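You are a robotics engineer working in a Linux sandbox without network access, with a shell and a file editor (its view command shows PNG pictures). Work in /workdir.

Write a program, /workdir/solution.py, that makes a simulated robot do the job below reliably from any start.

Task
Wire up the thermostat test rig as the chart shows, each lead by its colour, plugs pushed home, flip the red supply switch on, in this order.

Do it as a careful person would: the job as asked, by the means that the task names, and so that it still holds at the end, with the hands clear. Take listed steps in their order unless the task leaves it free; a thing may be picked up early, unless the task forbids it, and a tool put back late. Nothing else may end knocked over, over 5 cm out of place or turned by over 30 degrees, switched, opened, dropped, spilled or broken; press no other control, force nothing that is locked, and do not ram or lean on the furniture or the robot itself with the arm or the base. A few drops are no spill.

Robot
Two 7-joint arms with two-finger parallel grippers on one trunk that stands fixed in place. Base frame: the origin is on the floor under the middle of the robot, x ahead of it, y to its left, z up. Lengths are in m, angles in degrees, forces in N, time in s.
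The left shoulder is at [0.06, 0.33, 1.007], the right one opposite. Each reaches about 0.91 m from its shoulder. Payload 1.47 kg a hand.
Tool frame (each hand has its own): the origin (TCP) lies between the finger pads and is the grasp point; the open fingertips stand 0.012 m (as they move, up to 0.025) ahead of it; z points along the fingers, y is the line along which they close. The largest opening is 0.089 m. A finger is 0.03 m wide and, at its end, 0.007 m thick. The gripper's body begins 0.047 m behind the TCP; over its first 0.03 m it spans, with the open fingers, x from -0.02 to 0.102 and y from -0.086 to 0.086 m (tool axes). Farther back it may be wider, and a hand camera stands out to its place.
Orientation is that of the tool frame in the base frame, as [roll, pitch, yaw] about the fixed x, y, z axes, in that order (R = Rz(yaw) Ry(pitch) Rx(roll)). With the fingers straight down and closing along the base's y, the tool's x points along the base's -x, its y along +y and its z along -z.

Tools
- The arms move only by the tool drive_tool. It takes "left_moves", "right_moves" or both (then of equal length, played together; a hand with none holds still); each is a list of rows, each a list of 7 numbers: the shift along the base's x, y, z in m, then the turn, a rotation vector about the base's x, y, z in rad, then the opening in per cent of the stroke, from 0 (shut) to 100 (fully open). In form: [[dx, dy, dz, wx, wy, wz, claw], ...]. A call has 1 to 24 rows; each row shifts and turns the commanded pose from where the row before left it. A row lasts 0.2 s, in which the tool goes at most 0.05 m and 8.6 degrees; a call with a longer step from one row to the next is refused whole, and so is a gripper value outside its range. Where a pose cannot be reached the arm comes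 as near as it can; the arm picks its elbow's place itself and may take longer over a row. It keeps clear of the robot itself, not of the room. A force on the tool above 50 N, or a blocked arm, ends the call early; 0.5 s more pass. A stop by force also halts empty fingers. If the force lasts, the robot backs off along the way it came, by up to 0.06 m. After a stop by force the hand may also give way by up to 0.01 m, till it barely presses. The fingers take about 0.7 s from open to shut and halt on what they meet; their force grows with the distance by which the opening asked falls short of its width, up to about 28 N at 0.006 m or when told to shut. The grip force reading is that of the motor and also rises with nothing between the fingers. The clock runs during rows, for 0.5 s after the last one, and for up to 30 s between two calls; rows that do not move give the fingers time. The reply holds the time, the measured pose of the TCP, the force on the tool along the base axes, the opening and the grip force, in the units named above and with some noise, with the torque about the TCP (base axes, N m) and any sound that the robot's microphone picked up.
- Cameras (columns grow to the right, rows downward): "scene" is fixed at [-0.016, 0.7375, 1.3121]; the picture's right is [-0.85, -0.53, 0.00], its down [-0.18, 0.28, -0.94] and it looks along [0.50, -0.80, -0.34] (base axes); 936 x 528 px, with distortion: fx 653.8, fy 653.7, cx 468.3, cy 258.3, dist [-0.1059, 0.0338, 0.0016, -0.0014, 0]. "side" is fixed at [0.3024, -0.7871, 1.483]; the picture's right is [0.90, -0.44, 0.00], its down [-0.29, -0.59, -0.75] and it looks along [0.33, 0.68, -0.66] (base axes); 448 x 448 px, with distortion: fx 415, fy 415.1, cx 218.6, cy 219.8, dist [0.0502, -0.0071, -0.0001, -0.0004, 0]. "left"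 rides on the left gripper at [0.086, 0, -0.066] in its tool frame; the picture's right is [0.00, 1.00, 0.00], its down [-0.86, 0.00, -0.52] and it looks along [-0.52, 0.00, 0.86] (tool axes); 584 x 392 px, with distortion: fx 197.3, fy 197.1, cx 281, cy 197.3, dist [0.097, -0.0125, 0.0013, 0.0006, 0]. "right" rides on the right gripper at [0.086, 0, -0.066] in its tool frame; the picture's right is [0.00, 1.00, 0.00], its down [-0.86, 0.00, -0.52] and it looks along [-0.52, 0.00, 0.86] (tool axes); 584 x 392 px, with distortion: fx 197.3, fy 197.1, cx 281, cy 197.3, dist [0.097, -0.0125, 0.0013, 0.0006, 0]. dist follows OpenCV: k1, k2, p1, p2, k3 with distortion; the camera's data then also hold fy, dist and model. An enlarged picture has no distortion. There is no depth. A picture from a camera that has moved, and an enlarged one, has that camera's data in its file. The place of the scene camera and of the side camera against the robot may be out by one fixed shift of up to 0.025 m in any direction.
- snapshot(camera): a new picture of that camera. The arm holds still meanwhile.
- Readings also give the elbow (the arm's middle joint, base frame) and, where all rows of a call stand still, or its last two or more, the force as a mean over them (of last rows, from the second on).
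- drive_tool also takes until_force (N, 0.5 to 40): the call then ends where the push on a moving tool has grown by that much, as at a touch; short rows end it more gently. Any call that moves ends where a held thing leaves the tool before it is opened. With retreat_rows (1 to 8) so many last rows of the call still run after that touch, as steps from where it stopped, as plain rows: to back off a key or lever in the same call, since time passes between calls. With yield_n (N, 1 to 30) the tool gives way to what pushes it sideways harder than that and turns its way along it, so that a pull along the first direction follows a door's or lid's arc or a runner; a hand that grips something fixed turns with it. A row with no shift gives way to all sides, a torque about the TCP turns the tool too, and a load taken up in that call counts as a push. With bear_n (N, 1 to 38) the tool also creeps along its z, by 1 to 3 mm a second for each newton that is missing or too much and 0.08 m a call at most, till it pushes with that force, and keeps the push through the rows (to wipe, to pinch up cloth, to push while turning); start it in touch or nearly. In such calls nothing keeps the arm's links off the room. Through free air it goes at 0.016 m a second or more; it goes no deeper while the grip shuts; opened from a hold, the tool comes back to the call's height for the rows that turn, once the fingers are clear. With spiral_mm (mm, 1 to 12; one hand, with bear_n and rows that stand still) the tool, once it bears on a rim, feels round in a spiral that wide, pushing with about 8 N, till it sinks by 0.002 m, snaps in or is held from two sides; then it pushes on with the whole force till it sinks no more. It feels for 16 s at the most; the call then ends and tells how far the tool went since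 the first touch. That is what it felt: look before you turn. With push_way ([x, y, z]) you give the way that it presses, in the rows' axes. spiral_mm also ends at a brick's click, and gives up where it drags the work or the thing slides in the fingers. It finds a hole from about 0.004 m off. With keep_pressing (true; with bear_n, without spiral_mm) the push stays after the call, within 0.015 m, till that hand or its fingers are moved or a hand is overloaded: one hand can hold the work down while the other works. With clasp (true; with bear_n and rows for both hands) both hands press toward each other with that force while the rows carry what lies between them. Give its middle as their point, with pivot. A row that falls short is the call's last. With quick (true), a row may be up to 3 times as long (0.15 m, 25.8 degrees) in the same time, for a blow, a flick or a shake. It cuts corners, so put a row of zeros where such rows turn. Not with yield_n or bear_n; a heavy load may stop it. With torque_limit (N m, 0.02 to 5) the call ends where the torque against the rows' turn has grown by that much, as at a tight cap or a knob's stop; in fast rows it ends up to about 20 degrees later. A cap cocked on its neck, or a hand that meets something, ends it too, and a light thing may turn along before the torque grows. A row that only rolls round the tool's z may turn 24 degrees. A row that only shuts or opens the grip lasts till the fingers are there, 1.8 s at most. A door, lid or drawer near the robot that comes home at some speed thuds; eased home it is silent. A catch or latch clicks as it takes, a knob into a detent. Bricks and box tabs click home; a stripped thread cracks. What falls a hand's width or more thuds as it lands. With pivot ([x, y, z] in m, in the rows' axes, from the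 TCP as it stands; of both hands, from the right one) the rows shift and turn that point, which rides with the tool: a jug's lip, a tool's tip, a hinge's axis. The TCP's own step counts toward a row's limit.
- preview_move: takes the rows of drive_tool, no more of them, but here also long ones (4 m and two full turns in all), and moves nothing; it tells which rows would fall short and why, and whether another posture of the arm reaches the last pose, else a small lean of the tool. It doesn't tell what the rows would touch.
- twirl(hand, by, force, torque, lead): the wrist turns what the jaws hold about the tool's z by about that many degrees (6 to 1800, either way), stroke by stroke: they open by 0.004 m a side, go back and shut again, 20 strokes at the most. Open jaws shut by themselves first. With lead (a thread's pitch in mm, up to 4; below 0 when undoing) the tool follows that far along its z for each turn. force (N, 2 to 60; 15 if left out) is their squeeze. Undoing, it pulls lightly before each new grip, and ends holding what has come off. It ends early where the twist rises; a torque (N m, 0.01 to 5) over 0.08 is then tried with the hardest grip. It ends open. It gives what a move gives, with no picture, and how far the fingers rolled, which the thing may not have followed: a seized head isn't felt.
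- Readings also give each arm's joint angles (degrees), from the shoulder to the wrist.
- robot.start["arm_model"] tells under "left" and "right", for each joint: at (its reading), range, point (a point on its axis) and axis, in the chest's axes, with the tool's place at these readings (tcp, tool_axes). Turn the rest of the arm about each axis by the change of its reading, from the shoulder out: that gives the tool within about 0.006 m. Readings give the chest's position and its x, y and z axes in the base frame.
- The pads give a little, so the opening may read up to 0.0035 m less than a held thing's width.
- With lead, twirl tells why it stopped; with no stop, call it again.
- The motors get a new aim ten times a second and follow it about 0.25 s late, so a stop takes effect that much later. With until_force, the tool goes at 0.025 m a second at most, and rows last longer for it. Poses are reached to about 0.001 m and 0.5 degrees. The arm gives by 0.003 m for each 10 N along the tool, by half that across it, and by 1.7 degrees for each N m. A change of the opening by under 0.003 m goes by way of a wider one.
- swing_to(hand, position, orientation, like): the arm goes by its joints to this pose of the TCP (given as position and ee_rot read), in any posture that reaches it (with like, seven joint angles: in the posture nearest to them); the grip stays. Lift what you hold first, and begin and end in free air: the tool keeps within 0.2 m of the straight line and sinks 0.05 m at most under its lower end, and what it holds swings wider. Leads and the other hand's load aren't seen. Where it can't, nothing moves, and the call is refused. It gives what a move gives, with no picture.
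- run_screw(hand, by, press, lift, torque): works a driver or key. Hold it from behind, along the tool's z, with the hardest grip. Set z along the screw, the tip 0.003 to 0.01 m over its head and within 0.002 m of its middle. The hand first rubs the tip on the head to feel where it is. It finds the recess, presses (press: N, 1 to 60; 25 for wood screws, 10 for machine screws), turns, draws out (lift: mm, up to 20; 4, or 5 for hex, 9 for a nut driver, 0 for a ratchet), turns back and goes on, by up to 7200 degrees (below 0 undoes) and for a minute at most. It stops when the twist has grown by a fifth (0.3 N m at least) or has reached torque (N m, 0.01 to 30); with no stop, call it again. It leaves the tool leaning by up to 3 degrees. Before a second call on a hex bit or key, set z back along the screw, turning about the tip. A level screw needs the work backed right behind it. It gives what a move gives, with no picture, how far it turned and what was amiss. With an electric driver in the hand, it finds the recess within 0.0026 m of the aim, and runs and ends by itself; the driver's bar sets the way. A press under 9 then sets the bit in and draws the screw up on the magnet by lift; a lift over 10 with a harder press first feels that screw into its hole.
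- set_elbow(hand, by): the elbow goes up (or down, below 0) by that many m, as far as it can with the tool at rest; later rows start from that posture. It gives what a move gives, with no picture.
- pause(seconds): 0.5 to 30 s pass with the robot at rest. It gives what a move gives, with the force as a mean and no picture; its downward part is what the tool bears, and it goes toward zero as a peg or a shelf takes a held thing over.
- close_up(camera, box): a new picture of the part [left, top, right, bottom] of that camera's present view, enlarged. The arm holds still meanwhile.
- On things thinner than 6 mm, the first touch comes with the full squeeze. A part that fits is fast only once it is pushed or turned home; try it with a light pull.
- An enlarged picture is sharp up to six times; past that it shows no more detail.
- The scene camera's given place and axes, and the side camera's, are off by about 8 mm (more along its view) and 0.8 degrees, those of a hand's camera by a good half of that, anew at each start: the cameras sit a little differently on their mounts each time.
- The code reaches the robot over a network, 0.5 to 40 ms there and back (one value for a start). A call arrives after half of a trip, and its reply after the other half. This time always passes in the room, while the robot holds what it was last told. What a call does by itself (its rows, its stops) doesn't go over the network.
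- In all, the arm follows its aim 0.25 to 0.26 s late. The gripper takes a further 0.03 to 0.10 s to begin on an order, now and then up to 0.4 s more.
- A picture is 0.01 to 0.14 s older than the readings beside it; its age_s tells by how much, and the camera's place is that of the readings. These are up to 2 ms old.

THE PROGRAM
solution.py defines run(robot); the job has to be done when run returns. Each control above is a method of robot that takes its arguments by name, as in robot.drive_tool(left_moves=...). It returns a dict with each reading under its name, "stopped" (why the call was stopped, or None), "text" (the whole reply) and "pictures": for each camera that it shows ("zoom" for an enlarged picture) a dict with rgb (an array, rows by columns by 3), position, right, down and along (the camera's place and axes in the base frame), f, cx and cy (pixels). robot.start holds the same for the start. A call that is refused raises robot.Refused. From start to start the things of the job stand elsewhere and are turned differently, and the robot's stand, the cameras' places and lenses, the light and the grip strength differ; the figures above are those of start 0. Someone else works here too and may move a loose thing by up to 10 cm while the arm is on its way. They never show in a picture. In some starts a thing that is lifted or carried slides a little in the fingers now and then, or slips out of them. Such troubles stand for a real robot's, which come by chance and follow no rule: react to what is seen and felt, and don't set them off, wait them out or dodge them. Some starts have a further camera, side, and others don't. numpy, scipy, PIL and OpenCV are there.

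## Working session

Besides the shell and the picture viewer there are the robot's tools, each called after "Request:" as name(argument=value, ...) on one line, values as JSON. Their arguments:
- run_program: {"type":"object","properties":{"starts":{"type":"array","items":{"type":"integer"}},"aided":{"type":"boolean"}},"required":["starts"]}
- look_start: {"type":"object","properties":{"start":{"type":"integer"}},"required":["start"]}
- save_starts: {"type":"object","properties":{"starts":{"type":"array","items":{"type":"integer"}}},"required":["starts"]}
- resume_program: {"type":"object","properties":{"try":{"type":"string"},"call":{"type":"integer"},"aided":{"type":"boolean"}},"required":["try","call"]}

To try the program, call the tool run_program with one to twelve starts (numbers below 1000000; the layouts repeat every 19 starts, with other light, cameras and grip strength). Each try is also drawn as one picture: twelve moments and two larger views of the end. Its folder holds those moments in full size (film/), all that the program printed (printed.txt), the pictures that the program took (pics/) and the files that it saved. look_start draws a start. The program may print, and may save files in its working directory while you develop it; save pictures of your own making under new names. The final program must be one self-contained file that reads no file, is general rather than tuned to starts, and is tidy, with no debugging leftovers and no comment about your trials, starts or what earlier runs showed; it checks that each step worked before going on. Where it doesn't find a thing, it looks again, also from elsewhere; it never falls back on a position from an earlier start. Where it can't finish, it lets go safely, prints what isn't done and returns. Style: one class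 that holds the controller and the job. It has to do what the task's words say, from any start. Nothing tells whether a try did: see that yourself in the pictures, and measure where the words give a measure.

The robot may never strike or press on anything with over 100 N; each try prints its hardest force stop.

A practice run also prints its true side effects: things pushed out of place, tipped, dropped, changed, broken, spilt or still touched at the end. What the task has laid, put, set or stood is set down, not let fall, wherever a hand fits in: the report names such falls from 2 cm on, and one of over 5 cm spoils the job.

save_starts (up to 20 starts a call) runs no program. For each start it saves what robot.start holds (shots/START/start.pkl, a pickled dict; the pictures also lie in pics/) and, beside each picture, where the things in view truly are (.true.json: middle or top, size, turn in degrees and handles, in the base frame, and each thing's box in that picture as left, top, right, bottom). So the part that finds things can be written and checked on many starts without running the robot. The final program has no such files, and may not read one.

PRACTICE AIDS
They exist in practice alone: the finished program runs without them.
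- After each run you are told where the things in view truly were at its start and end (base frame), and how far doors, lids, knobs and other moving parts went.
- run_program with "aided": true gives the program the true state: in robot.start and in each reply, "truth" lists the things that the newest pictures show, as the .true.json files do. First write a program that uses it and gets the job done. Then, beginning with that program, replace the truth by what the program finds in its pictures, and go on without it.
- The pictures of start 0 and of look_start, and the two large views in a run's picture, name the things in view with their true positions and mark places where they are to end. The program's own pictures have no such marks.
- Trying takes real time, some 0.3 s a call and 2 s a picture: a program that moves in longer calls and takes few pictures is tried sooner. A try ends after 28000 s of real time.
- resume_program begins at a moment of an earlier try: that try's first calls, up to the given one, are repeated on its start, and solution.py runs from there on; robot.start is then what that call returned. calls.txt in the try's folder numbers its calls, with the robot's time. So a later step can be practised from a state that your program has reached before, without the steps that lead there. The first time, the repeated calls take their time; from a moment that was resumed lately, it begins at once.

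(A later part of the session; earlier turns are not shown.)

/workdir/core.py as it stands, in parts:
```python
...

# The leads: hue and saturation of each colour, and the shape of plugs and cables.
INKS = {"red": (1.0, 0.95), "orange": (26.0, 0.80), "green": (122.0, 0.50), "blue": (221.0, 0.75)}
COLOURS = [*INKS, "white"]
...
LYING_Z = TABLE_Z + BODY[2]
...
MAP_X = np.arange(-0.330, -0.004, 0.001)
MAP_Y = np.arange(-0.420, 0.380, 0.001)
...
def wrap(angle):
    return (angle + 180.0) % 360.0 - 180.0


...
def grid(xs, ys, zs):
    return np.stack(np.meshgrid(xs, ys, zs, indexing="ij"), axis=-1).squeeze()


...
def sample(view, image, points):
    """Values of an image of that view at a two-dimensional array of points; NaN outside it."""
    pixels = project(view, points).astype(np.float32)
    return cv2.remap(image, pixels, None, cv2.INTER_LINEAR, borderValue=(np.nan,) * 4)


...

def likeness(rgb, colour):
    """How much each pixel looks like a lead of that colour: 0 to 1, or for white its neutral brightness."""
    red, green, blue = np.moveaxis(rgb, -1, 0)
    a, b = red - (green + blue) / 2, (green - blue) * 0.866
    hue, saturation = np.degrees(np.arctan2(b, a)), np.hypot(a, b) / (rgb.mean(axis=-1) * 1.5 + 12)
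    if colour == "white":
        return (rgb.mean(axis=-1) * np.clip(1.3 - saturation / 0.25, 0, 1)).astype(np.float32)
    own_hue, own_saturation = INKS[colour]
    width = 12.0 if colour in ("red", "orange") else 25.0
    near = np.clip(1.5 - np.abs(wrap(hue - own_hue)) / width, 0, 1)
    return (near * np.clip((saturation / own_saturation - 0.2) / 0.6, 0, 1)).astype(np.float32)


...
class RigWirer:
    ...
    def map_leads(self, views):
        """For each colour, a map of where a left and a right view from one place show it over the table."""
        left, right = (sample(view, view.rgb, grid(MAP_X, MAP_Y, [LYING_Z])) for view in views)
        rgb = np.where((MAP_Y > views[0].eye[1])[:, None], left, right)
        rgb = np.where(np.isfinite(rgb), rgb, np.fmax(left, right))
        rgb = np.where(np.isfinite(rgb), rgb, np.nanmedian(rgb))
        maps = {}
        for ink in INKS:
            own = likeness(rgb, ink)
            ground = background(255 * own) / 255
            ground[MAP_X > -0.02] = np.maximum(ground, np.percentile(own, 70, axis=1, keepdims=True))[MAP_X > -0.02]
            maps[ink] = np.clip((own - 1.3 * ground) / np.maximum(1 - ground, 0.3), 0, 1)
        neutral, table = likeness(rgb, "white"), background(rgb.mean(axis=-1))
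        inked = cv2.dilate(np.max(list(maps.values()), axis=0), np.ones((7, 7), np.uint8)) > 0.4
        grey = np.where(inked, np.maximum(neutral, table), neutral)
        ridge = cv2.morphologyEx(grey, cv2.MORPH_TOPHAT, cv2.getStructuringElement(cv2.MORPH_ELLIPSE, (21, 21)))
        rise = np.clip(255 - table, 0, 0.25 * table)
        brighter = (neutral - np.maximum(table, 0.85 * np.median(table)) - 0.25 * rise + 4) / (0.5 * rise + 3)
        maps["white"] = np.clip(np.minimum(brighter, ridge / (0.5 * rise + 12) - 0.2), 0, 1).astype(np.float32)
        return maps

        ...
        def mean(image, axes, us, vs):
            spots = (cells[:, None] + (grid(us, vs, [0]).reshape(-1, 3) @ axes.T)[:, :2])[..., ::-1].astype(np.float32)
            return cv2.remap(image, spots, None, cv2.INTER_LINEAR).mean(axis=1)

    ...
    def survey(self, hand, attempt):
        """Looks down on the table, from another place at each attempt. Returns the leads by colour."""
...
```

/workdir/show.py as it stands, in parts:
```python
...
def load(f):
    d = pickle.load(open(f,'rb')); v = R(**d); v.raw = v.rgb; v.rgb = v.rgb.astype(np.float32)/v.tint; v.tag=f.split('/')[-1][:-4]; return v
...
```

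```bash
        short, long = (tree.sparse_distance_matrix(tree, hop, output_type="coo_matrix").tocsr() for hop in (0.02, 0.045))
        long.data *= 1 + long.data / 0.01
        ends = [tree.query(anchor)[1] for anchor in anchors]
        if len(ends) == 2 and not np.isfinite(dijkstra(long, indices=ends[0])[ends[1]]):
            ends.pop()
        while len(ends) < 2:
            far = dijkstra(short, indices=ends[-1] if ends else tree.query(np.median(points, axis=0))[1])
            ends.append(np.argmax(np.where(np.isfinite(far), far, -1)))
        before, chain = dijkstra(long, indices=ends[1], return_predecessors=True)[1], ends[:1]
        while before[chain[-1]] >= 0:
            chain.append(before[chain[-1]])
        line = np.array([points[near].mean(axis=0) for near in tree.query_ball_point(points[chain], 0.0055)])
        line = gaussian_filter1d(line, 1.5, axis=0, mode="nearest")
        along = np.r_[0, np.cumsum(length(np.diff(line, axis=0)))]
        if along[-1] < 0.04:
            return None
        return np.column_stack([np.interp(np.arange(0, along[-1], 0.002), along, values) for values in line.T])

    def find_lead(self, colour, views, maps):
        """A lead as the maps show it: its loose plugs, the line of its cable and points all over its top.

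        The line begins at a socket if the lead is plugged in; cover tells for each of its points which
        other colours lie on top of it there.
        """
        eye, own = views[0].eye, maps[colour]
        sockets = [socket for socket in ORDER if socket in self.filled and self.colour[socket] == colour]
        fits = [self.fit_plug(guess, [views[int(guess.centre[1] < eye[1])]], [0.004, 0.004, 0.0007, 3, 2, 10])
                for guess in (self.spot_plugs(maps, colour) if len(sockets) < 2 else [])]
        plugs = sorted((plug for plug in fits if plug.support > 0.3), key=lambda plug: -plug.score - plug.support)
        lead = Record(colour=colour, sockets=sockets, plugs=plugs[:2 - len(sockets)], line=None)
        anchors = [at_height(eye, np.array([-0.04, SOCKET_Y[socket], 0.0]), LYING_Z) for socket in sockets]
        line = self.trace_cable(own, anchors + [plug.centre for plug in lead.plugs])
        lead.points = map_points(own > 0.5)
        if line is None:
            lead.points = at_height(eye, lead.points, TABLE_Z + CABLE)
            return lead
        along = np.arange(len(line)) * 0.002
        from_socket = np.min([np.full(len(line), DROOP), *[along, along[::-1]][:len(sockets)]], axis=0)
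        lift = (-TABLE_Z - CABLE / 2) * (1 + np.cos(np.pi * from_socket / DROOP)) / 2
        apart, nearest = cKDTree(line).query(lead.points)
        on_line = apart < 0.018
        heights = TABLE_Z + CABLE + lift[nearest] * on_line
        lead.points = at_height(eye, lead.points, heights)[on_line | (colour != "white")]
        for plug in lead.plugs:
            lead.points[self.over(plug, lead.points, 0.001), 2] = LYING_Z + BODY[2]
        lead.line = at_height(eye, line, TABLE_Z + CABLE / 2 + lift)
        lead.cover = {other: (map_values(maps[other], line) > 0.55) & (map_values(own, line) < 0.3) for other in COLOURS}
        return lead

    def over(self, plug, points, margin):
        """Which of the points lie on a plug's footprint."""
        return (np.abs((points - plug.centre) @ turn(plug.heading))[:, :2] < BODY[:2] + margin).all(axis=1)

    def shows_plug(self, views, socket):
        """Whether a survey's views show the colour of its lead where the plug in a socket would be."""
        view, colour = views[int(SOCKET_Y[socket] < views[0].eye[1])], self.colour[socket]
        image = likeness(view.rgb, colour)
        top = grid(np.linspace(-0.026, -0.008, 8), SOCKET_Y[socket] + np.array([-0.002, 0, 0.002]), [0.004])
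        return np.median(np.nan_to_num(sample(view, image, top))) > (0.8 * np.median(image) if colour == "white" else 0.4)

    def survey(self, hand, attempt):
        """Looks down on the table, from another place at each attempt. Returns the leads by colour."""
        eye = VANTAGES[attempt % len(VANTAGES)]
        self.make_room(hand)
        self.travel(hand, self.eye_pose(eye, 5.0 * HANDS[hand], 6.0))
        views = [self.balance(self.look(hand, [-0.185, -0.02 + 0.19 * side, LYING_Z], 325)) for side in (1, -1)]
        for socket in sorted(self.filled):
            if not self.shows_plug(views, socket):
                self.inspect(socket)
        maps = self.map_leads(views)
        return {colour: self.find_lead(colour, views, maps) for colour in COLOURS}

    def free_end(self, leads, socket):
        """The end of a lead that is meant for a socket.

        It has the plug (None if it is not seen), the cable's line from there on, how far along that line
        it is last held down by a plugged lead on the far side of the socket, and the points of all else.
        """
        lead, side = leads[self.colour[socket]], self.side(socket)
        others = [other.points for other in leads.values() if other is not lead]
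        end = Record(plug=None, line=lead.line, snare=0.0, tied=bool(lead.sockets), clutter=np.vstack(others))
        if lead.line is None:
            return end
        way = -1 if lead.sockets or side * (lead.line[-1, 1] - lead.line[0, 1]) > 0 else 1
        end.line = lead.line[::way]
        beyond = side * (end.line[:, 1] - SOCKET_Y[socket]) > 0.04
        held = np.flatnonzero(beyond & np.any([lead.cover[other.colour][::way] & bool(other.sockets)
                                               for other in leads.values()], axis=0))
        end.snare = 0.002 * held.max(initial=0)
        plugs = sorted(lead.plugs, key=lambda plug: -side * plug.centre[1])
        if plugs and (len(plugs) + len(lead.sockets) == 2 or length(plugs[0].centre - end.line[0]) < 0.03):
            end.plug = plugs[0]
            local = (lead.points - end.plug.centre) @ turn(end.plug.heading)
            own_loop = (np.abs(local[:, 1]) > 0.0115) & (local[:, 0] > -0.028)
            around = np.vstack([end.clutter, lead.points[own_loop]])
            around = around[length(around - end.plug.centre) < 0.09]
            on_top = self.over(end.plug, around, -0.001)
            around[on_top, 2] = np.maximum(around[on_top, 2], LYING_Z + BODY[2] + CABLE)
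            end.plug.around = around
        return end

    # ---------------------------------------------------------------- planning a grip

    def grasp_pose(self, plug, grip):
        """The tool pose at which the open fingers stand on either side of a plug."""
        pitch = np.radians(grip.pitch)
        frame = turn(plug.heading, 0.0, grip.lean)
        pose = np.array([*plug.centre, plug.heading, grip.pitch, grip.lean])
        pose[:3] += frame[:, 0] * (BODY[0] - grip.nose - TIP * np.sin(pitch) - FINGER * np.cos(pitch))
        tips = grid([-FINGER, FINGER], [-grip.gap / 2 - 0.007, grip.gap / 2 + 0.007], [TIP]).reshape(-1, 3)
        lowest = (pose[:3] + tips @ tool_axes(pose).T)[:, 2].min()
        floor = max(TABLE_Z + grip.lift, plug.centre[2] - 0.009)
        return raised(pose, (floor - lowest) / frame[2, 2])

    def judge_grip(self, plug, grip):
        """Fills in a grip's pose, the share of the plug's side that it holds and what is in its way."""
        grip.pose = self.grasp_pose(plug, grip)
        axes = tool_axes(grip.pose)
        side = grid(np.linspace(-0.014, 0.014, 15), [0], np.linspace(-0.0055, 0.0055, 12)).reshape(-1, 3)
        side = (plug.centre + side @ turn(plug.heading, 0.0, grip.lean).T - grip.pose[:3]) @ axes
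        grip.hold = np.mean((np.abs(side[:, 0]) < FINGER) & (side[:, 2] < TIP))
        x, y, z = ((plug.around - grip.pose[:3]) @ axes).T
        level = (np.abs(x) < FINGER + 0.001) & (z < TIP + 0.0003)
        pinched = level & (np.abs(y) < grip.gap / 2 + 0.002)
        trodden = level & ~pinched & (np.abs(y) < grip.gap / 2 + np.where(z < TIP - 0.006, 0.0155, 0.008))
        grip.hindrance = (3 * pinched.sum() + trodden.sum()) / 60.0
        grip.firm = abs(grip.lean) <= 9 and grip.hold > 0.24
        grip.cost = (grip.hindrance + 6 * max(0.0, 0.6 - grip.hold) + 0.03 * abs(grip.lean)
                     + 0.02 * abs(grip.pitch - 11) + 40 * (0.023 - grip.gap))
        return grip

    def grips(self, plug):
        """The ways to take a plug by its body that keep the hand off the rig, the best first."""
        found = []
        for pitch, gap, lift in product((5, 11, 18, 26), (0.023, 0.018), (0.001, 0.0053)):
            for lean in sorted(range(-30, 31, 3), key=abs):
                grip = Record(pitch=pitch, gap=gap, lift=lift, lean=lean, nose=0.004)
                if self.clearance(self.grasp_pose(plug, grip), gap) > 0.003:
                    found.append(self.judge_grip(plug, grip))
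                    break
        return sorted((grip for grip in found if grip.hold > 0.12), key=lambda grip: grip.cost)

    def in_hand(self, plug, pose):
        """A plug's centre and axes in the frame of the tool at that pose."""
        axes = tool_axes(pose)
        return Record(colour=plug.colour, centre=axes.T @ (plug.centre - pose[:3]), axes=axes.T @ plug.axes)

    def at_pose(self, held, pose):
        axes = tool_axes(pose)
        return Record(colour=held.colour, centre=pose[:3] + axes @ held.centre, axes=axes @ held.axes)

    def holding_pose(self, held, centre, yaw):
        """The tool pose that holds a plug level with its centre at a point."""
        pitch = np.degrees(np.arctan2(held.axes[2, 0], -held.axes[0, 0]))
        return np.array([*(centre - turn(yaw, pitch) @ DOWN @ held.centre), yaw, pitch, 0.0])

    def before(self, socket):
        """Where the centre of a plug is held with its pin a little in front of its socket."""
        return np.array([-BODY[0] - PIN[self.colour[socket]] - 0.016, SOCKET_Y[socket], 0.0])

    def way_to_grasp(self, grasp):
        """Two waypoints that lead down to a grasp: one high up, which sees it from the side, and one just above."""
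        axes = turn(grasp[3])
        aside = axes[:, 1] * np.sign(axes[:2, 1] @ ([-0.17, -0.02] - grasp[:2]) + 1e-9)
        high = self.eye_pose(grasp[:3] - 0.045 * axes[:, 0] + 0.10 * aside + [0, 0, 0.16], grasp[3], grasp[4])
        high[0] = min(high[0], -0.085)
        return [high, raised(grasp, 0.032)]

    def way_to_place(self, held, start, centre):
        """Waypoints that carry a plug from a pose to a point, low, but over the cables that leave the rig."""
        yaw, now = 360.0 * round(start[3] / 360.0), self.at_pose(held, start).centre
        low, high = sorted([now[1], centre[1]])
        crosses = any(low - 0.025 < SOCKET_Y[socket] < high + 0.025 for socket in self.filled)
        lane = min(-0.13 if crosses else -0.075, centre[0])
        lifted = raised(start, np.clip(CARRY_Z - now[2], 0.0, 0.018))
        clear = np.array([min(lifted[0], lane), lifted[1] + np.clip(centre[1] - now[1], -0.015, 0.015),
                          start[2] + CARRY_Z - now[2], *start[3:5], 0.0])
        hover = centre[0] - (0.012 if centre[2] > LYING_Z + 0.01 else 0.0)
        stations = [[lane, centre[1], CARRY_Z], [hover, centre[1], CARRY_Z], centre]
        return [lifted, clear] + [self.holding_pose(held, np.array(station), yaw) for station in stations]

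    def resting_places(self, end, socket):
        """Free places to lay a plug down pointing at the rig: near its socket, halfway there and where it is."""
        places = grid(np.arange(-0.17, -0.05, 0.004), np.arange(*WORK_AREA[:, 1], 0.004), [LYING_Z]).reshape(-1, 3)
        crowd = crowding(end.clutter, places, 0.027) / 60.0
        ys = np.linspace(SOCKET_Y[socket], end.plug.centre[1], 3)
        return [places[np.argmin(crowd + 25 * length(places - [-0.08, y, LYING_Z]))] for y in ys]

    def plan(self, plug, grips, centre, onward):
        """A hand and one of the grips with which the plug gets to a point and that much farther; or None."""
        leftward = wrap(plug.heading) > 0 if abs(wrap(plug.heading)) > 20 else centre[1] > 0.1
        hands = ["left", "right"] if leftward else ["right", "left"]
        options = [(grip.cost + 0.7 * rank + 1.0 * (winding != 0), hand, winding, grip)
                   for rank, hand in enumerate(hands) for winding in (0, 360 * HANDS[hand]) for grip in grips]
        tried = set()
        for _, hand, winding, grip in sorted(options, key=lambda option: option[0]):
            grasp = grip.pose.copy()
            grasp[3] = wrap(plug.heading) + winding
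            if (hand, winding, grip.pitch) in tried or not -60 < HANDS[hand] * grasp[3] < 340:
                continue
            tried.add((hand, winding, grip.pitch))
            carry = self.way_to_place(self.in_hand(plug, grasp), grasp, centre)
            if self.reaches(hand, [*self.way_to_grasp(grasp), grasp, *carry, shifted(carry[-1], x=onward)]):
                return hand, Record(**{**vars(grip), "pose": grasp})
        return None

    # ---------------------------------------------------------------- taking and laying down

    def approach(self, hand, high):
        """Takes the hand to a pose over the table, turning it while it is well up."""
        pose = self.pose(hand)
        between = (pose + 3 * high) / 4
        between[2] = max(between[2], high[2] + 0.02)
        return not self.move(hand, between, high, rest=1) and self.is_at(hand, high, 0.01, 5.0)

    def close_on(self, hand, grasp):
        """Lowers the open fingers to a grasp and shuts them, unless something lies under them."""
        self.move(hand, raised(grasp, 0.016))
        self.settle(hand, raised(grasp, 0.016))
        self.move(hand, grasp, step=0.002, until_force=4)
        if self.pose(hand)[2] - grasp[2] > 0.005:
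            self.note("something lies under the fingers")
            return False
        self.set_gap(hand, 0.0)
        return True

    def take(self, hand, plug, grip):
        """Goes to a plug, looks at it from two sides and grips it. Returns how it sits in the hand, or None."""
        self.gap[hand] = grip.gap
        high, above = self.way_to_grasp(grip.pose)
        if not self.approach(hand, high):
            self.note("the hand did not get to the plug")
            return None
        views = [self.look(hand, plug.centre, 110)]
        if self.move(hand, shifted(raised(above, 0.03), x=-0.01), above, rest=1):
            self.note("the hand was stopped on its way down")
            return None
        views.append(self.look(hand, plug.centre, 150))
        seen = self.search_plug(plug, views, [0.004, 0.004, 0.003, 10, 6, 8], (0.0, -0.003, 0.003))
        if seen.support < 0.35 or length(seen.centre - plug.centre) > 0.012:
            self.note(f"the {plug.colour} plug is not where it was")
            return None
        grasp = self.grasp_pose(seen, grip)
        grasp[3] = grip.pose[3] + wrap(grasp[3] - grip.pose[3])
        if self.clearance(grasp, grip.gap) < 0.0005 or not self.close_on(hand, grasp):
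            return None
        if not 0.0095 < self.width(hand) < 0.0148:
            self.note(f"the fingers shut on {1000 * self.width(hand):.1f} mm, which is not a plug alone")
            self.set_gap(hand, grip.gap)
            return None
        pose = self.pose(hand)
        seen.axes = turn(pose[3], seen.rise, pose[5])
        held = self.in_hand(seen, pose)
        held.centre[1] = 0.0
        return held

    def carry(self, hand, held, centre):
        """Carries the held plug to a point. Returns whether it is still in the fingers."""
        way = self.way_to_place(held, self.pose(hand), centre)
        if not self.move(hand, way[0], step=0.01) and not self.move(hand, *way[1:-1], step=0.025, swing=6.0):
            if centre[2] > LYING_Z + 0.01:
                self.move(hand, way[-1], step=0.008)
        if self.width(hand) < 0.009:
            self.note(f"the {held.colour} plug slipped out of the fingers")
            return False
        return True

    def lower(self, hand):
        """Lowers what the hand holds till it, or the fingers, touch the table, and lets go."""
        pose = self.pose(hand)
        tips = pose[:3] + grid([-FINGER, FINGER], [-0.018, 0.018], [TIP]).reshape(-1, 3) @ tool_axes(pose).T
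        self.move(hand, shifted(pose, z=TABLE_Z + 0.001 - tips[:, 2].min()), step=0.004, until_force=4)
        self.let_go(hand)

    def let_go(self, hand):
        """Opens the fingers a little and takes them up and away."""
        self.set_gap(hand, 0.019)
        self.move(hand, shifted(raised(self.pose(hand), 0.024), x=-0.004), step=0.008)

    def lay_down(self, hand, held, places):
        """Lays the held plug on the first of the places that the hand reaches, else where the hand is."""
        self.note(f"laying the {held.colour} plug down for a new grip")
        place = next((p for p in places if self.reaches(hand, self.way_to_place(held, self.pose(hand), p))), None)
        if place is None or self.carry(hand, held, place):
            self.lower(hand)

    # ---------------------------------------------------------------- drawing a plug out by its cable

    def dragged(self, chain, targets):
        """Where the first point of a chain ends up when its last point is drawn straight to each target."""
        links = length(np.diff(chain, axis=0))
        chains = np.repeat(chain[None], len(targets), axis=0)
        for share in np.linspace(0, 1, 17)[1:]:
            chains[:, -1] = chain[-1] + share * (targets - chain[-1])
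            for i in reversed(range(len(links))):
                chains[:, i] = chains[:, i + 1] + links[i] * unit(chains[:, i] - chains[:, i + 1])
        return chains[:, 0]

    def draws(self, end):
        """Ways to bring a lead's end into the open: where to take its cable, its way there and where to draw it."""
        line, found = end.line, []
        targets = grid(*(np.linspace(*WORK_AREA[:, i], count) for i, count in enumerate((10, 30))), [0])
        targets = targets.reshape(-1, 3)[:, :2]
        high = end.clutter[end.clutter[:, 2] > TABLE_Z + 0.018][::8, :2]
        for i in range(25, len(line) - 25, 5):
            spot, chord = line[i, :2], line[i + 8, :2] - line[i - 8, :2]
            if line[i, 2] > TABLE_Z + 0.014 or length(chord) < 0.029 or 0.002 * i < end.snare + 0.02:
                continue
            pulls = targets - spot
            slack = 0.002 * (len(line) - i) - length(targets - line[-1, :2])
            usable = (unit(pulls) @ unit(chord) > 0.25) & (length(pulls) > 0.03) & ((slack > 0.015) | (not end.tied))
            if not usable.any():
                continue
            goals, pulls = targets[usable], pulls[usable]
            plugs = self.dragged(line[i % 10:i + 1:10, :2], goals)
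            share = np.clip((high - spot) @ pulls.T / length(pulls) ** 2, 0, 1)
            in_way = (length(high[:, None] - spot - share[..., None] * pulls) < 0.02).any(axis=0)
            cost = (crowding(end.clutter, spot, 0.017) / 25.0 + crowding(end.clutter, plugs, 0.023) / 60.0
                    + crowding(end.clutter, goals, 0.025) / 200.0 + 6.0 * in_way + 3.0 * length(pulls)
                    + 80 * length(plugs - np.clip(plugs, *WORK_AREA))
                    + 80 * np.maximum(end.snare + 0.04 - length(plugs - line[0, :2]), 0))
            found.append((cost.min(), spot, np.degrees(np.arctan2(chord[1], chord[0])), goals[cost.argmin()]))
        return [way[1:] for way in sorted(found, key=lambda way: way[0])]

    def draw_out(self, end, colour):
        """Takes a lead by its cable and draws its end into the open. Returns whether there was a way to try."""
        for spot, heading, goal in self.draws(end)[:8]:
            for hand in sorted(HANDS, key=lambda hand: -HANDS[hand] * (spot[1] + goal[1] + 0.04)):
                yaw = HANDS[hand] * ((HANDS[hand] * heading + 15) % 180 - 15)
                grasp = np.array([*spot, TABLE_Z + TIP + 0.0006, yaw, 0.0, 0.0])
                drawn = np.array([*goal, grasp[2] + 0.014, *grasp[3:]])
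                high = np.array([min(spot[0], -0.09), spot[1], 0.08, *grasp[3:]])
                if min(self.clearance(grasp, 0.017), self.clearance(drawn, 0.019)) > 0.003 and self.reaches(
                        hand, [high, grasp, drawn]):
                    self.note(f"drawing the {colour} lead into the open with the {hand} hand")
                    self.gap[hand] = 0.017
                    if self.approach(hand, high) and self.close_on(hand, grasp):
                        if self.width(hand) < 0.007:
                            self.move(hand, raised(grasp, 0.014), drawn, step=0.005, until_force=10)
                        self.lower(hand)
                    return True
        return False

    # ---------------------------------------------------------------- plugging in

    def check_hold(self, hand, held):
        """Looks at the plug in the fingers. Returns the view and how it sits, or None if it has slid too far."""
        pose = self.pose(hand)
        guess = self.at_pose(held, pose)
        view = self.look(hand, guess.centre + 0.008 * guess.axes[:, 0], 130)
        seen = self.search_plug(guess, [view], [0.002, 0.001, 0.0015, 4, 4, 0.7], (0.0, -0.004, 0.004))
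        slide = length(seen.centre - guess.centre)
        tilt = np.degrees(length(seen.axes[:, 0] - guess.axes[:, 0]))
        if slide > 0.0045 or tilt > 10 or seen.support < 0.25:
            self.note(f"the {held.colour} plug has slid in the fingers")
            return view, None
        return view, self.in_hand(seen, pose) if slide > 0.0015 and seen.end_support > 0.5 else held

    def push(self, hand, distance, force):
        """Pushes the held plug toward the rig, then takes the load off. Returns whether it snapped home."""
        self.move(hand, shifted(self.pose(hand), x=distance), step=max(0.0012, distance / 23), until_force=force)
        snapped = self.heard("snap")
        load = -self.state[f"{hand}_ft_force"][0]
        if load > 4:
            self.move(hand, shifted(self.pose(hand), x=-(load - 2) / 2500))
        return snapped

    def insert(self, hand, held, socket):
        """Feeds the plug, held before its socket, into it. Returns False if it is still held and not in."""
        pin, yaw = PIN[held.colour], 360.0 * round(self.pose(hand)[3] / 360.0)
        for rise in (0.0, 0.002, -0.002):
            ready = self.holding_pose(held, self.before(socket), yaw)
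            self.settle(hand, ready)
            view, held = self.check_hold(hand, held)
            if held is None or not self.is_at(hand, ready):
                return False
            mouth = self.find_rings(view, [socket], 0.003).get(socket, np.array([0.0, SOCKET_Y[socket], 0.0]))
            start = self.holding_pose(held, mouth + [-BODY[0] - pin - 0.003, 0, rise], yaw)
            self.move(hand, start, step=0.008)
            self.settle(hand, start)
            snapped = self.push(hand, pin + 0.013, 15)
            entered = self.at_pose(held, self.pose(hand)).centre[0] + BODY[0] + pin > 0.0035
            if entered and not snapped and self.width(hand) > 0.009:
                snapped = self.push(hand, 0.012, 22)
            if snapped:
                self.home.add(socket)
            if snapped or entered or self.width(hand) < 0.009:
                return True
            self.move(hand, ready, step=0.008)
        return False

    def seating_view(self, socket):
        return self.eye_pose(np.array([-0.13, SOCKET_Y[socket], 0.145]), 0.0, 15.0)

    def seating(self, hand, socket):
        """Looks at a socket from above and notes whether it has a plug, fully in. Returns that plug, or None."""
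        guess = Record(colour=self.colour[socket], centre=np.array([-BODY[0], SOCKET_Y[socket], 0.0]), axes=np.eye(3))
        pose = self.seating_view(socket)
        pose[3] = 360.0 * round(self.pose(hand)[3] / 360.0)
        self.move(hand, pose, rest=1)
        plug = self.search_plug(guess, [self.look(hand, guess.centre, 100)], [0.004, 0.001, 0.0002, 10, 0.5, 2],
                                (0.0, -0.004, -0.008))
        present = plug.support > 0.4 and abs(plug.centre[1] - guess.centre[1]) < 0.003
        (self.filled.add if present else self.filled.discard)(socket)
        if not present or (guess.centre[0] - plug.centre[0] > 0.002 and plug.end_support > 0.4):
            self.home.discard(socket)
        return plug if present else None

    def press_home(self, hand, plug, socket):
        """Grips a plug that sits in its socket anew, farther back, and pushes it home."""
        grasps = (self.grasp_pose(plug, Record(pitch=pitch, gap=0.019, lift=0.001, lean=0, nose=0.008))
                  for pitch in (8, 18, 28))
        grasp = next((g for g in grasps if self.reaches(hand, [raised(g, 0.04), g, shifted(g, x=0.02)])), None)
        if grasp is None:
            return
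        self.note(f"pressing the plug in {socket} home")
        self.gap[hand] = 0.019
        if self.move(hand, raised(grasp, 0.04)) or not self.close_on(hand, grasp):
            return
        standoff = -BODY[0] - plug.centre[0]
        if self.width(hand) > 0.009 and (self.push(hand, standoff + 0.013, 22) or standoff < 0.001):
            self.home.add(socket)
        self.let_go(hand)

    def inspect(self, socket):
        """Looks at a socket with the nearer hand, and presses its plug home if that stands out."""
        hand = "left" if SOCKET_Y[socket] + self.rig["left"][1] > 0 else "right"
        self.make_room(hand)
        if self.pose(hand)[2] > 0.14 or abs(self.pose(hand)[3]) > 30:
            self.travel(hand, shifted(self.seating_view(socket), x=-0.09, z=0.05))
        plug = self.seating(hand, socket)
        if plug is None:
            self.note(f"there is no plug in {socket}")
        elif socket not in self.home:
            self.press_home(hand, plug, socket)
            self.seating(hand, socket)

    def work_toward(self, socket):
        """Does the next thing that brings a socket its plug: plugging it in, or first making that possible."""
        colour, tries = self.colour[socket], self.tries[socket]
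        end = self.free_end(self.survey("left" if self.side(socket) > 0 else "right", tries), socket)
        grips = self.grips(end.plug) if end.plug else []
        free = [grip for grip in grips if grip.hindrance < 1.0 + 0.25 * tries]
        if end.plug is None:
            self.note(f"the {colour} plug for {socket} is not in sight")
        stuck = tries > 0 if end.plug is None else not free or (end.snare > 0 and tries < 5) or tries % 5 == 4
        if stuck and end.line is not None and self.draw_out(end, colour):
            return
        if not grips:
            return
        grips, places = free or grips[:4], self.resting_places(end, socket)
        planned = self.plan(end.plug, [grip for grip in grips if grip.firm], self.before(socket), 0.045)
        direct = planned is not None
        for place in places:
            planned = planned or self.plan(end.plug, grips, place, 0.0)
        if planned is None:
            self.note(f"no hand reaches the {colour} plug")
            if end.line is not None:
                self.draw_out(end, colour)
            return
        hand, grip = planned
        self.note(f"taking the {colour} plug for {socket} with the {hand} hand")
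        held = self.take(hand, end.plug, grip)
        if held is None:
            return
        if not direct or self.width(hand) > 0.0131:
            self.lay_down(hand, held, places)
        elif self.carry(hand, held, self.before(socket)):
            if not self.insert(hand, held, socket):
                self.lay_down(hand, held, places)
                return
            self.let_go(hand)
            self.seating(hand, socket)
            if socket in self.home:
                self.note(f"the {colour} plug is home in {socket}")

    def wire_up(self):
        """Fills all sockets. Returns whether a last look at each has found its plug home."""
        for _ in range(55):
            waiting = [socket for socket in ORDER if socket not in self.home]
            if not waiting:
                for socket in SOCKET_Y:
                    self.inspect(socket)
                if len(self.home) == len(SOCKET_Y):
                    return True
                continue
            socket = min(waiting, key=lambda socket: self.tries[socket] // 8)
            if self.tries[socket] >= 16:
                break
            if socket in self.filled:
                self.inspect(socket)
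            else:
                self.work_toward(socket)
            self.tries[socket] += 1
        return False

    # ---------------------------------------------------------------- the switch

    def lamp_lit(self, view):
        """Whether the supply's lamp, a dark spot on its lid while off, is brighter than the lid."""
        span = np.linspace(-0.008, 0.008, 33)
        lid = np.nan_to_num(sample(view, view.rgb[..., 1].copy(), LAMP + grid(span, span, [0])))
        return cv2.blur(lid, (7, 7))[9:-9, 9:-9].min() > 0.8 * np.median(lid) > 0

    def switch_on(self):
        """Presses the rocker's far half down with the shut fingers, till its lamp is lit."""
        for hand, pitch in (("left", 24), ("left", 36), ("right", 24), ("left", 45), ("right", 40)):
            press = np.array([*(ROCKER_ON - turn(0.0, pitch) @ DOWN @ [FINGER, 0, TIP]), 0.0, pitch, 0.0])
            lookout = self.aimed_pose(ROCKER_ON, 0.19, 15.0 * HANDS[hand], pitch - 6)
            self.make_room(hand)
            self.travel(hand, shifted(lookout, x=-0.08, z=0.03))
            if not self.reaches(hand, [lookout, shifted(press, z=0.03), shifted(press, z=-0.008)]):
                continue
            self.gap[hand] = 0.0
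            self.move(hand, lookout, shifted(press, z=0.03), rest=2)
            self.move(hand, shifted(press, z=0.007), step=0.01)
            self.settle(hand, shifted(press, z=0.007))
            self.move(hand, shifted(press, z=-0.007), step=0.001, until_force=7)
            self.move(hand, shifted(press, z=0.03), step=0.015)
            self.gap[hand] = STROKE
            self.move(hand, lookout, rest=2)
            if self.lamp_lit(self.look(hand, LAMP, 110)):
                self.switched_on = True
                self.note("the supply is switched on")
                return

    # ---------------------------------------------------------------- the job

    def finish(self):
        """Lays down what a hand still holds, takes both hands clear and tells what is not done."""
        for hand in HANDS if self.rig["left"].any() else ():
            try:
                if self.gap[hand] == 0.0 and self.width(hand) > 0.002:
                    self.lower(hand)
                self.park(hand)
            except self.robot.Refused as refusal:
                self.note(f"the {hand} hand could not be parked: {refusal}")
        for socket in ORDER:
            if socket not in self.home:
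                self.note(f"not done: no plug is home in {socket}")
        if not self.switched_on:
            self.note("not done: the supply is not switched on")

    def run(self):
        try:
            self.find_rig()
            for hand in HANDS:
                self.calibrate(hand)
            self.read_chart()
            if self.wire_up():
                self.switch_on()
        except (RuntimeError, self.robot.Refused) as error:
            self.note(f"stopping: {error}")
        finally:
            self.finish()


def run(robot):
    RigWirer(robot).run()
E
cat > t6.py <<'E'
import cv2, numpy as np, core, time, sys, glob, pickle
from core import *
from show import load, montage
COL={'red':(0,0,160),'orange':(0,90,160),'green':(0,110,0),'blue':(160,40,0),'white':(160,0,160)}
def bot(filled=()):
    w=RigWirer(Record(start={'time':0})); w.filled=set(filled)
    w.colour={s:c for row,c in zip(CHART_ROWS,["red","white","orange","blue","green"]) for s in row}; return w
def px(p): return (int(round((MAP_Y[-1]-p[1])*1000)), int(round((MAP_X[-1]-p[0])*1000)))
def picture(w, vs, leads, maps=None):
    G=grid(MAP_X,MAP_Y,[LYING_Z]); rg=[sample(v,v.raw.astype(np.float32),G) for v in vs]
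    rgb=np.nan_to_num(np.where((MAP_Y>vs[0].eye[1])[None,:,None],rg[0],rg[1]))
    im=np.ascontiguousarray(np.clip(rgb,0,255).astype(np.uint8)[::-1,::-1,::-1])
    for c,l in leads.items():
        if l.line is not None:
            for i,p in enumerate(l.line[::2]): cv2.circle(im,px(p),0,COL[c],-1)
            for o,m in l.cover.items():
                for p in l.line[m]: cv2.circle(im,px(p),3,COL[c],1)
        for p in l.plugs:
            cv2.arrowedLine(im,px(p.centre),px(p.centre+0.03*p.axes[:,0]),(0,0,0),1,tipLength=0.2)
    return im
if __name__=='__main__':
    ims=[]
    for r,a,b,f in (('008_start10','v016_run','v017_run',()),('008_start10','v026_run','v027_run',['thermostat ALARM']),('008_start13','v026_run','v027_run',['thermostat ALARM'])):
        w=bot(f); vs=[load(f'runs/{r}/{n}.pkl') for n in (a,b)]
        w.tint={h:vs[0].tint for h in HANDS}; vs[0]=w.balance(vs[0]); vs[1].rgb=vs[1].raw/w.tint[vs[0].hand]; print(w.tint[vs[0].hand])
        t=time.time(); maps=w.map_leads(vs); leads={c:w.find_lead(c,vs,maps) for c in COLOURS}; print('time',time.time()-t, [w.shows_plug(vs,s) for s in SOCKET_Y])
        for c,l in leads.items(): print(c,len(l.line)*2,[(np.round(p.centre[:2]*1e3),round(p.heading),round(p.score,2),round(p.support,2)) for p in l.plugs])
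        im=picture(w,vs,leads)
        for s in ('thermostat POWER','thermostat PROBE'):
            e=w.free_end(leads,s); t=time.time(); d=w.draws(e); g=w.grips(e.plug); print(s,e.snare,len(d),d[:1],time.time()-t, g[0].hindrance)
            cv2.arrowedLine(im,px(d[0][0]),px(d[0][2]),(255,0,255),1,tipLength=0.05)
        ims+= [im, np.clip(np.dstack([maps['blue']+maps['white'],maps['green']+maps['white']+0.5*maps['orange'],maps['red']+maps['orange']+maps['white']])*255,0,255).astype(np.uint8)[::-1,::-1]]
    montage(ims,2)
    for r in ('008_start10','008_start13'): print(bot().chart_colours(load(f'runs/{r}/v015_run.pkl')), [bot().lamp_lit(load(f'runs/{r}/{n}_run.pkl')) for n in ('v028','v029')])
E
python3 t6.py
```

```text
[0.99212366 0.9990442  1.0073011 ]
time 1.344437599182129 [np.False_, np.False_, np.False_, np.False_, np.False_, np.False_, np.False_, np.False_, np.False_, np.False_]
red 444 [(array([-114.,  142.]), 86, np.float32(0.91), np.float64(0.96)), (array([-111., -298.]), -86, np.float32(0.93), np.float64(0.93))]Traceback (most recent call last):
  File "/workdir/t6.py", line 27, in <module>
    for c,l in leads.items(): print(c,len(l.line)*2,[(np.round(p.centre[:2]*1e3),round(p.heading),round(p.score,2),round(p.support,2)) for p in l.plugs])
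                                      ~~~^^^^^^^^
TypeError: object of type 'NoneType' has no len()
```

View /workdir/view/a.png

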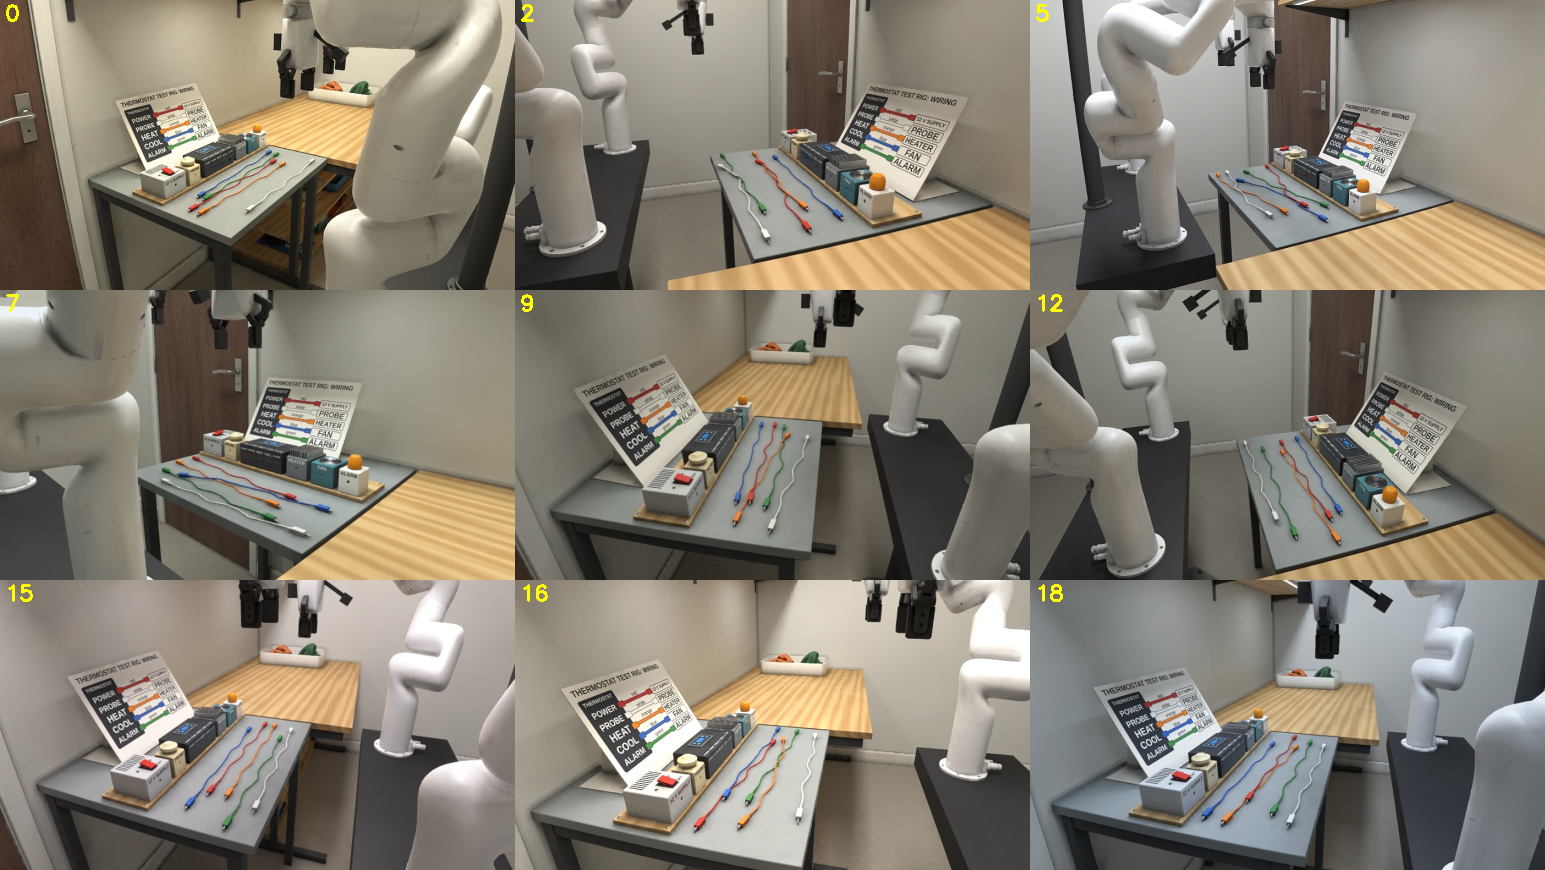

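```bash
cd /workdir; cat > t7.py <<'E'
import cv2, numpy as np, core, glob
from core import *
from show import load
def hs(rgb):
    red, green, blue = np.moveaxis(rgb, -1, 0)
    a, b = red - (green + blue) / 2, (green - blue) * 0.866
    return np.degrees(np.arctan2(b, a)), np.hypot(a, b) / (rgb.mean(axis=-1) * 1.5 + 12)
for f in ['runs/008_start10/v016_run.pkl','runs/008_start10/v026_run.pkl','runs/008_start13/v016_run.pkl']+sorted(glob.glob('runs/007_start1/v*survey.pkl'))[:2]+glob.glob('runs/008_start1?/v021_take.pkl'):
    v=load(f); rgb=np.nan_to_num(sample(v,v.rgb,grid(MAP_X[60:310],MAP_Y[90:700],[LYING_Z]))); h,s=hs(rgb); out=[]
    for ink,(H,S) in INKS.items():
        m=(np.abs(wrap(h-H))<(13 if ink in('red','orange') else 30))&(s>0.2)
        m=cv2.erode(m.astype(np.uint8),np.ones((3,3),np.uint8))>0
        if m.sum()>10: out.append(f"{ink} n{m.sum()} h{np.percentile(wrap(h[m]-H)+H,[10,50,90]).round()} s{np.percentile(s[m],[10,50,90]).round(2)} {np.median(rgb[m],axis=0).round()}")
    print(f); print('   '+'\n   '.join(out))
E
python3 t7.py
```

```text
runs/008_start10/v016_run.pkl
   red n999 h[2. 2. 3.] s[0.47 0.51 0.62] [234. 112. 108.]
   orange n541 h[27. 33. 37.] s[0.3  0.34 0.53] [249. 195. 128.]
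   green n703 h[123. 123. 124.] s[0.3  0.33 0.37] [122. 208. 128.]
   blue n1079 h[215. 219. 221.] s[0.36 0.41 0.5 ] [109. 158. 234.]
runs/008_start10/v026_run.pkl
   red n1019 h[2. 2. 2.] s[0.47 0.56 0.68] [231. 108. 102.]
   orange n880 h[28. 32. 36.] s[0.3  0.34 0.41] [256. 199. 135.]
   green n196 h[122. 123. 124.] s[0.29 0.32 0.33] [121. 196. 124.]
   blue n1104 h[219. 221. 222.] s[0.37 0.42 0.53] [100. 146. 224.]
runs/008_start13/v016_run.pkl
   red n1350 h[2. 3. 3.] s[0.47 0.58 0.74] [196.  85.  79.]
   orange n1488 h[23. 24. 28.] s[0.46 0.53 0.6 ] [239. 151.  85.]
   green n623 h[121. 122. 122.] s[0.32 0.34 0.39] [ 96. 160.  98.]
   blue n1313 h[220. 222. 222.] s[0.38 0.43 0.57] [ 82. 117. 185.]
runs/007_start1/v015_survey.pkl
   red n1089 h[1. 1. 2.] s[0.57 0.63 0.7 ] [190.  76.  72.]
   orange n1395 h[22. 24. 26.] s[0.42 0.5  0.62] [227. 148.  82.]
   green n533 h[126. 126. 127.] s[0.3  0.35 0.4 ] [ 93. 169. 102.]
   blue n1043 h[221. 222. 223.] s[0.45 0.52 0.56] [ 78. 115. 193.]
runs/007_start1/v016_survey.pkl
   red n924 h[1. 2. 2.] s[0.55 0.63 0.69] [203.  84.  80.]
   orange n1235 h[22. 25. 31.] s[0.41 0.48 0.6 ] [238. 157.  96.]
   green n621 h[123. 124. 124.] s[0.26 0.38 0.41] [102. 185. 108.]
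   blue n1060 h[221. 222. 222.] s[0.46 0.5  0.54] [ 84. 123. 208.]
runs/008_start10/v021_take.pkl
   green n421 h[120. 122. 123.] s[0.38 0.42 0.46] [ 65. 124.  67.]
runs/008_start13/v021_take.pkl
   orange n125 h[22. 22. 23.] s[0.78 0.82 0.86] [172.  83.  26.]
   green n437 h[118. 120. 121.] s[0.34 0.36 0.45] [55. 95. 55.]
```

```bash
cd /workdir; python3 - <<'E'
s=open('core.py').read()
s=s.replace('''INKS = {"red": (1.0, 0.95), "orange": (26.0, 0.80), "green": (122.0, 0.50), "blue": (221.0, 0.75)}''',
'''INKS = {"red": (1.0, 12.0, 0.95), "orange": (29.0, 15.0, 0.80), "green": (122.0, 25.0, 0.50), "blue": (221.0, 25.0, 0.75)}''')
s=s.replace("# The leads: hue and saturation of each colour,","# The leads: each colour's hue, its spread and its saturation,")
s=s.replace('''def likeness(rgb, colour):
    """How much each pixel looks like a lead of that colour: 0 to 1, or for white its neutral brightness."""''',
'''def likeness(rgb, colour, sheen=0.0):
    """How much each pixel looks like a lead of that colour: 0 to 1, or for white its neutral brightness.

    sheen is the share of its saturation that a colour may have lost to the light from above.
    """''')
s=s.replace('''    own_hue, own_saturation = INKS[colour]
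    width = 12.0 if colour in ("red", "orange") else 25.0
    near = np.clip(1.5 - np.abs(wrap(hue - own_hue)) / width, 0, 1)
    return (near * np.clip((saturation / own_saturation - 0.2) / 0.6, 0, 1)).astype(np.float32)''',
'''    own_hue, spread, own_saturation = INKS[colour]
    near = np.clip(1.5 - np.abs(wrap(hue - own_hue)) / spread, 0, 1)
    return (near * np.clip((saturation / (own_saturation * (1 - sheen)) - 0.2) / 0.6, 0, 1)).astype(np.float32)''')
s=s.replace('''        maps = {}
        for ink in INKS:
            own = likeness(rgb, ink)
''','''        maps, sheen = {}, np.interp(np.median(rgb[70:300, 100:700]), [150, 240], [0.25, 0.48])
        for ink in INKS:
            own = likeness(rgb, ink, sheen)
''')
s=s.replace("        image = likeness(view.rgb, colour)\n        top = grid(np.linspace(-0.026","        image = likeness(view.rgb, colour, 0.4)\n        top = grid(np.linspace(-0.026")
open('core.py','w').write(s)
E
python3 t6.py
```

```text
[0.99212366 0.9990442  1.0073011 ]
time 1.8222260475158691 [np.False_, np.False_, np.False_, np.False_, np.False_, np.False_, np.False_, np.False_, np.False_, np.False_]
red 444 [(array([-114.,  142.]), 86, np.float32(1.4), np.float64(0.96)), (array([-110., -298.]), -86, np.float32(1.39), np.float64(0.96))]
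orange 444 [(array([-145., -277.]), -88, np.float32(1.17), np.float64(0.95)), (array([-168.,  162.]), 100, np.float32(1.06), np.float64(0.95))]
green 446 [(array([-140.,  255.]), 85, np.float32(1.4), np.float64(0.93)), (array([-173., -182.]), -90, np.float32(1.38), np.float64(0.91))]
blue 442 [(array([-61., 177.]), 86, np.float32(1.4), np.float64(0.97)), (array([ -57., -263.]), -85, np.float32(1.37), np.float64(0.97))]
white 446 [(array([-234.,  231.]), 90, np.float32(1.4), np.float64(0.99)), (array([-241., -209.]), -91, np.float32(1.33), np.float64(1.0))]
thermostat POWER 0.0 35 [(array([-0.11081113, -0.2268935 ]), np.float64(96.65184804159333), array([-0.11388889, -0.18896552]))] 0.6122338771820068 0.2
thermostat PROBE 0.0 35 [(array([-0.24536156, -0.09848502]), np.float64(96.04944277228007), array([-0.25      , -0.06793103]))] 0.5884318351745605 0.3333333333333333
[0.98984784 1.0017359  1.0065091 ]
time 1.5989971160888672 [np.False_, np.False_, np.False_, np.False_, np.False_, np.False_, np.True_, np.False_, np.False_, np.False_]
red 442 [(array([-115.,  142.]), 85, np.float32(1.4), np.float64(0.92)), (array([-112., -297.]), -85, np.float32(1.4), np.float64(0.92))]
orange 442 [(array([-146., -276.]), -84, np.float32(1.22), np.float64(1.0)), (array([-177.,  158.]), 76, np.float32(1.23), np.float64(0.99))]
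green 442 [(array([-171., -260.]), -55, np.float32(1.4), np.float64(0.96))]
blue 442 [(array([-62., 177.]), 85, np.float32(1.4), np.float64(0.95)), (array([ -58., -262.]), -85, np.float32(1.39), np.float64(0.96))]
white 450 [(array([-243., -208.]), -85, np.float32(1.28), np.float64(0.95)), (array([-235.,  237.]), 89, np.float32(1.29), np.float64(0.68))]
thermostat POWER 0.24 14 [(array([-0.11497943, -0.02799331]), np.float64(80.09875129932884), array([-0.11388889,  0.25482759]))] 0.28435301780700684 0.0
thermostat PROBE 0.0 35 [(array([-0.25823419, -0.09893197]), np.float64(99.98798355414446), array([-0.23055556,  0.03293103]))] 0.594402551651001 0.13333333333333333
[0.99634093 1.0106286  0.9911415 ]
time 1.2890994548797607 [np.False_, np.False_, np.False_, np.False_, np.False_, np.False_, np.True_, np.False_, np.False_, np.False_]
red 446 [(array([-96., 209.]), 86, np.float32(1.4), np.float64(0.95)), (array([ -91., -230.]), -84, np.float32(1.39), np.float64(0.95))]
orange 444 [(array([-169.,  255.]), 91, np.float32(1.4), np.float64(1.0)), (array([-143., -185.]), -83, np.float32(1.38), np.float64(0.97))]
green 444 [(array([-163., -325.]), -74, np.float32(1.4), np.float64(0.93))]
blue 442 [(array([-55., 218.]), 86, np.float32(1.39), np.float64(0.93)), (array([ -43., -222.]), -82, np.float32(1.37), np.float64(0.91))]
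white 446 [(array([-234.,  251.]), 92, np.float32(1.37), np.float64(0.96)), (array([-215., -186.]), -76, np.float32(1.37), np.float64(0.96))]
thermostat POWER 0.0 35 [(array([-0.09158864, -0.16010739]), np.float64(97.31455471513985), array([-0.09444444, -0.12844828]))] 0.4947800636291504 0.0
thermostat PROBE 0.0 35 [(array([-0.23011719, -0.11651663]), np.float64(105.55802666588039), array([-0.25      , -0.06793103]))] 0.5138123035430908 0.0
['red', 'white', 'orange', 'blue', 'green'] [np.False_, np.True_]
['red', 'white', 'orange', 'blue', 'green'] [np.False_, np.True_]
```

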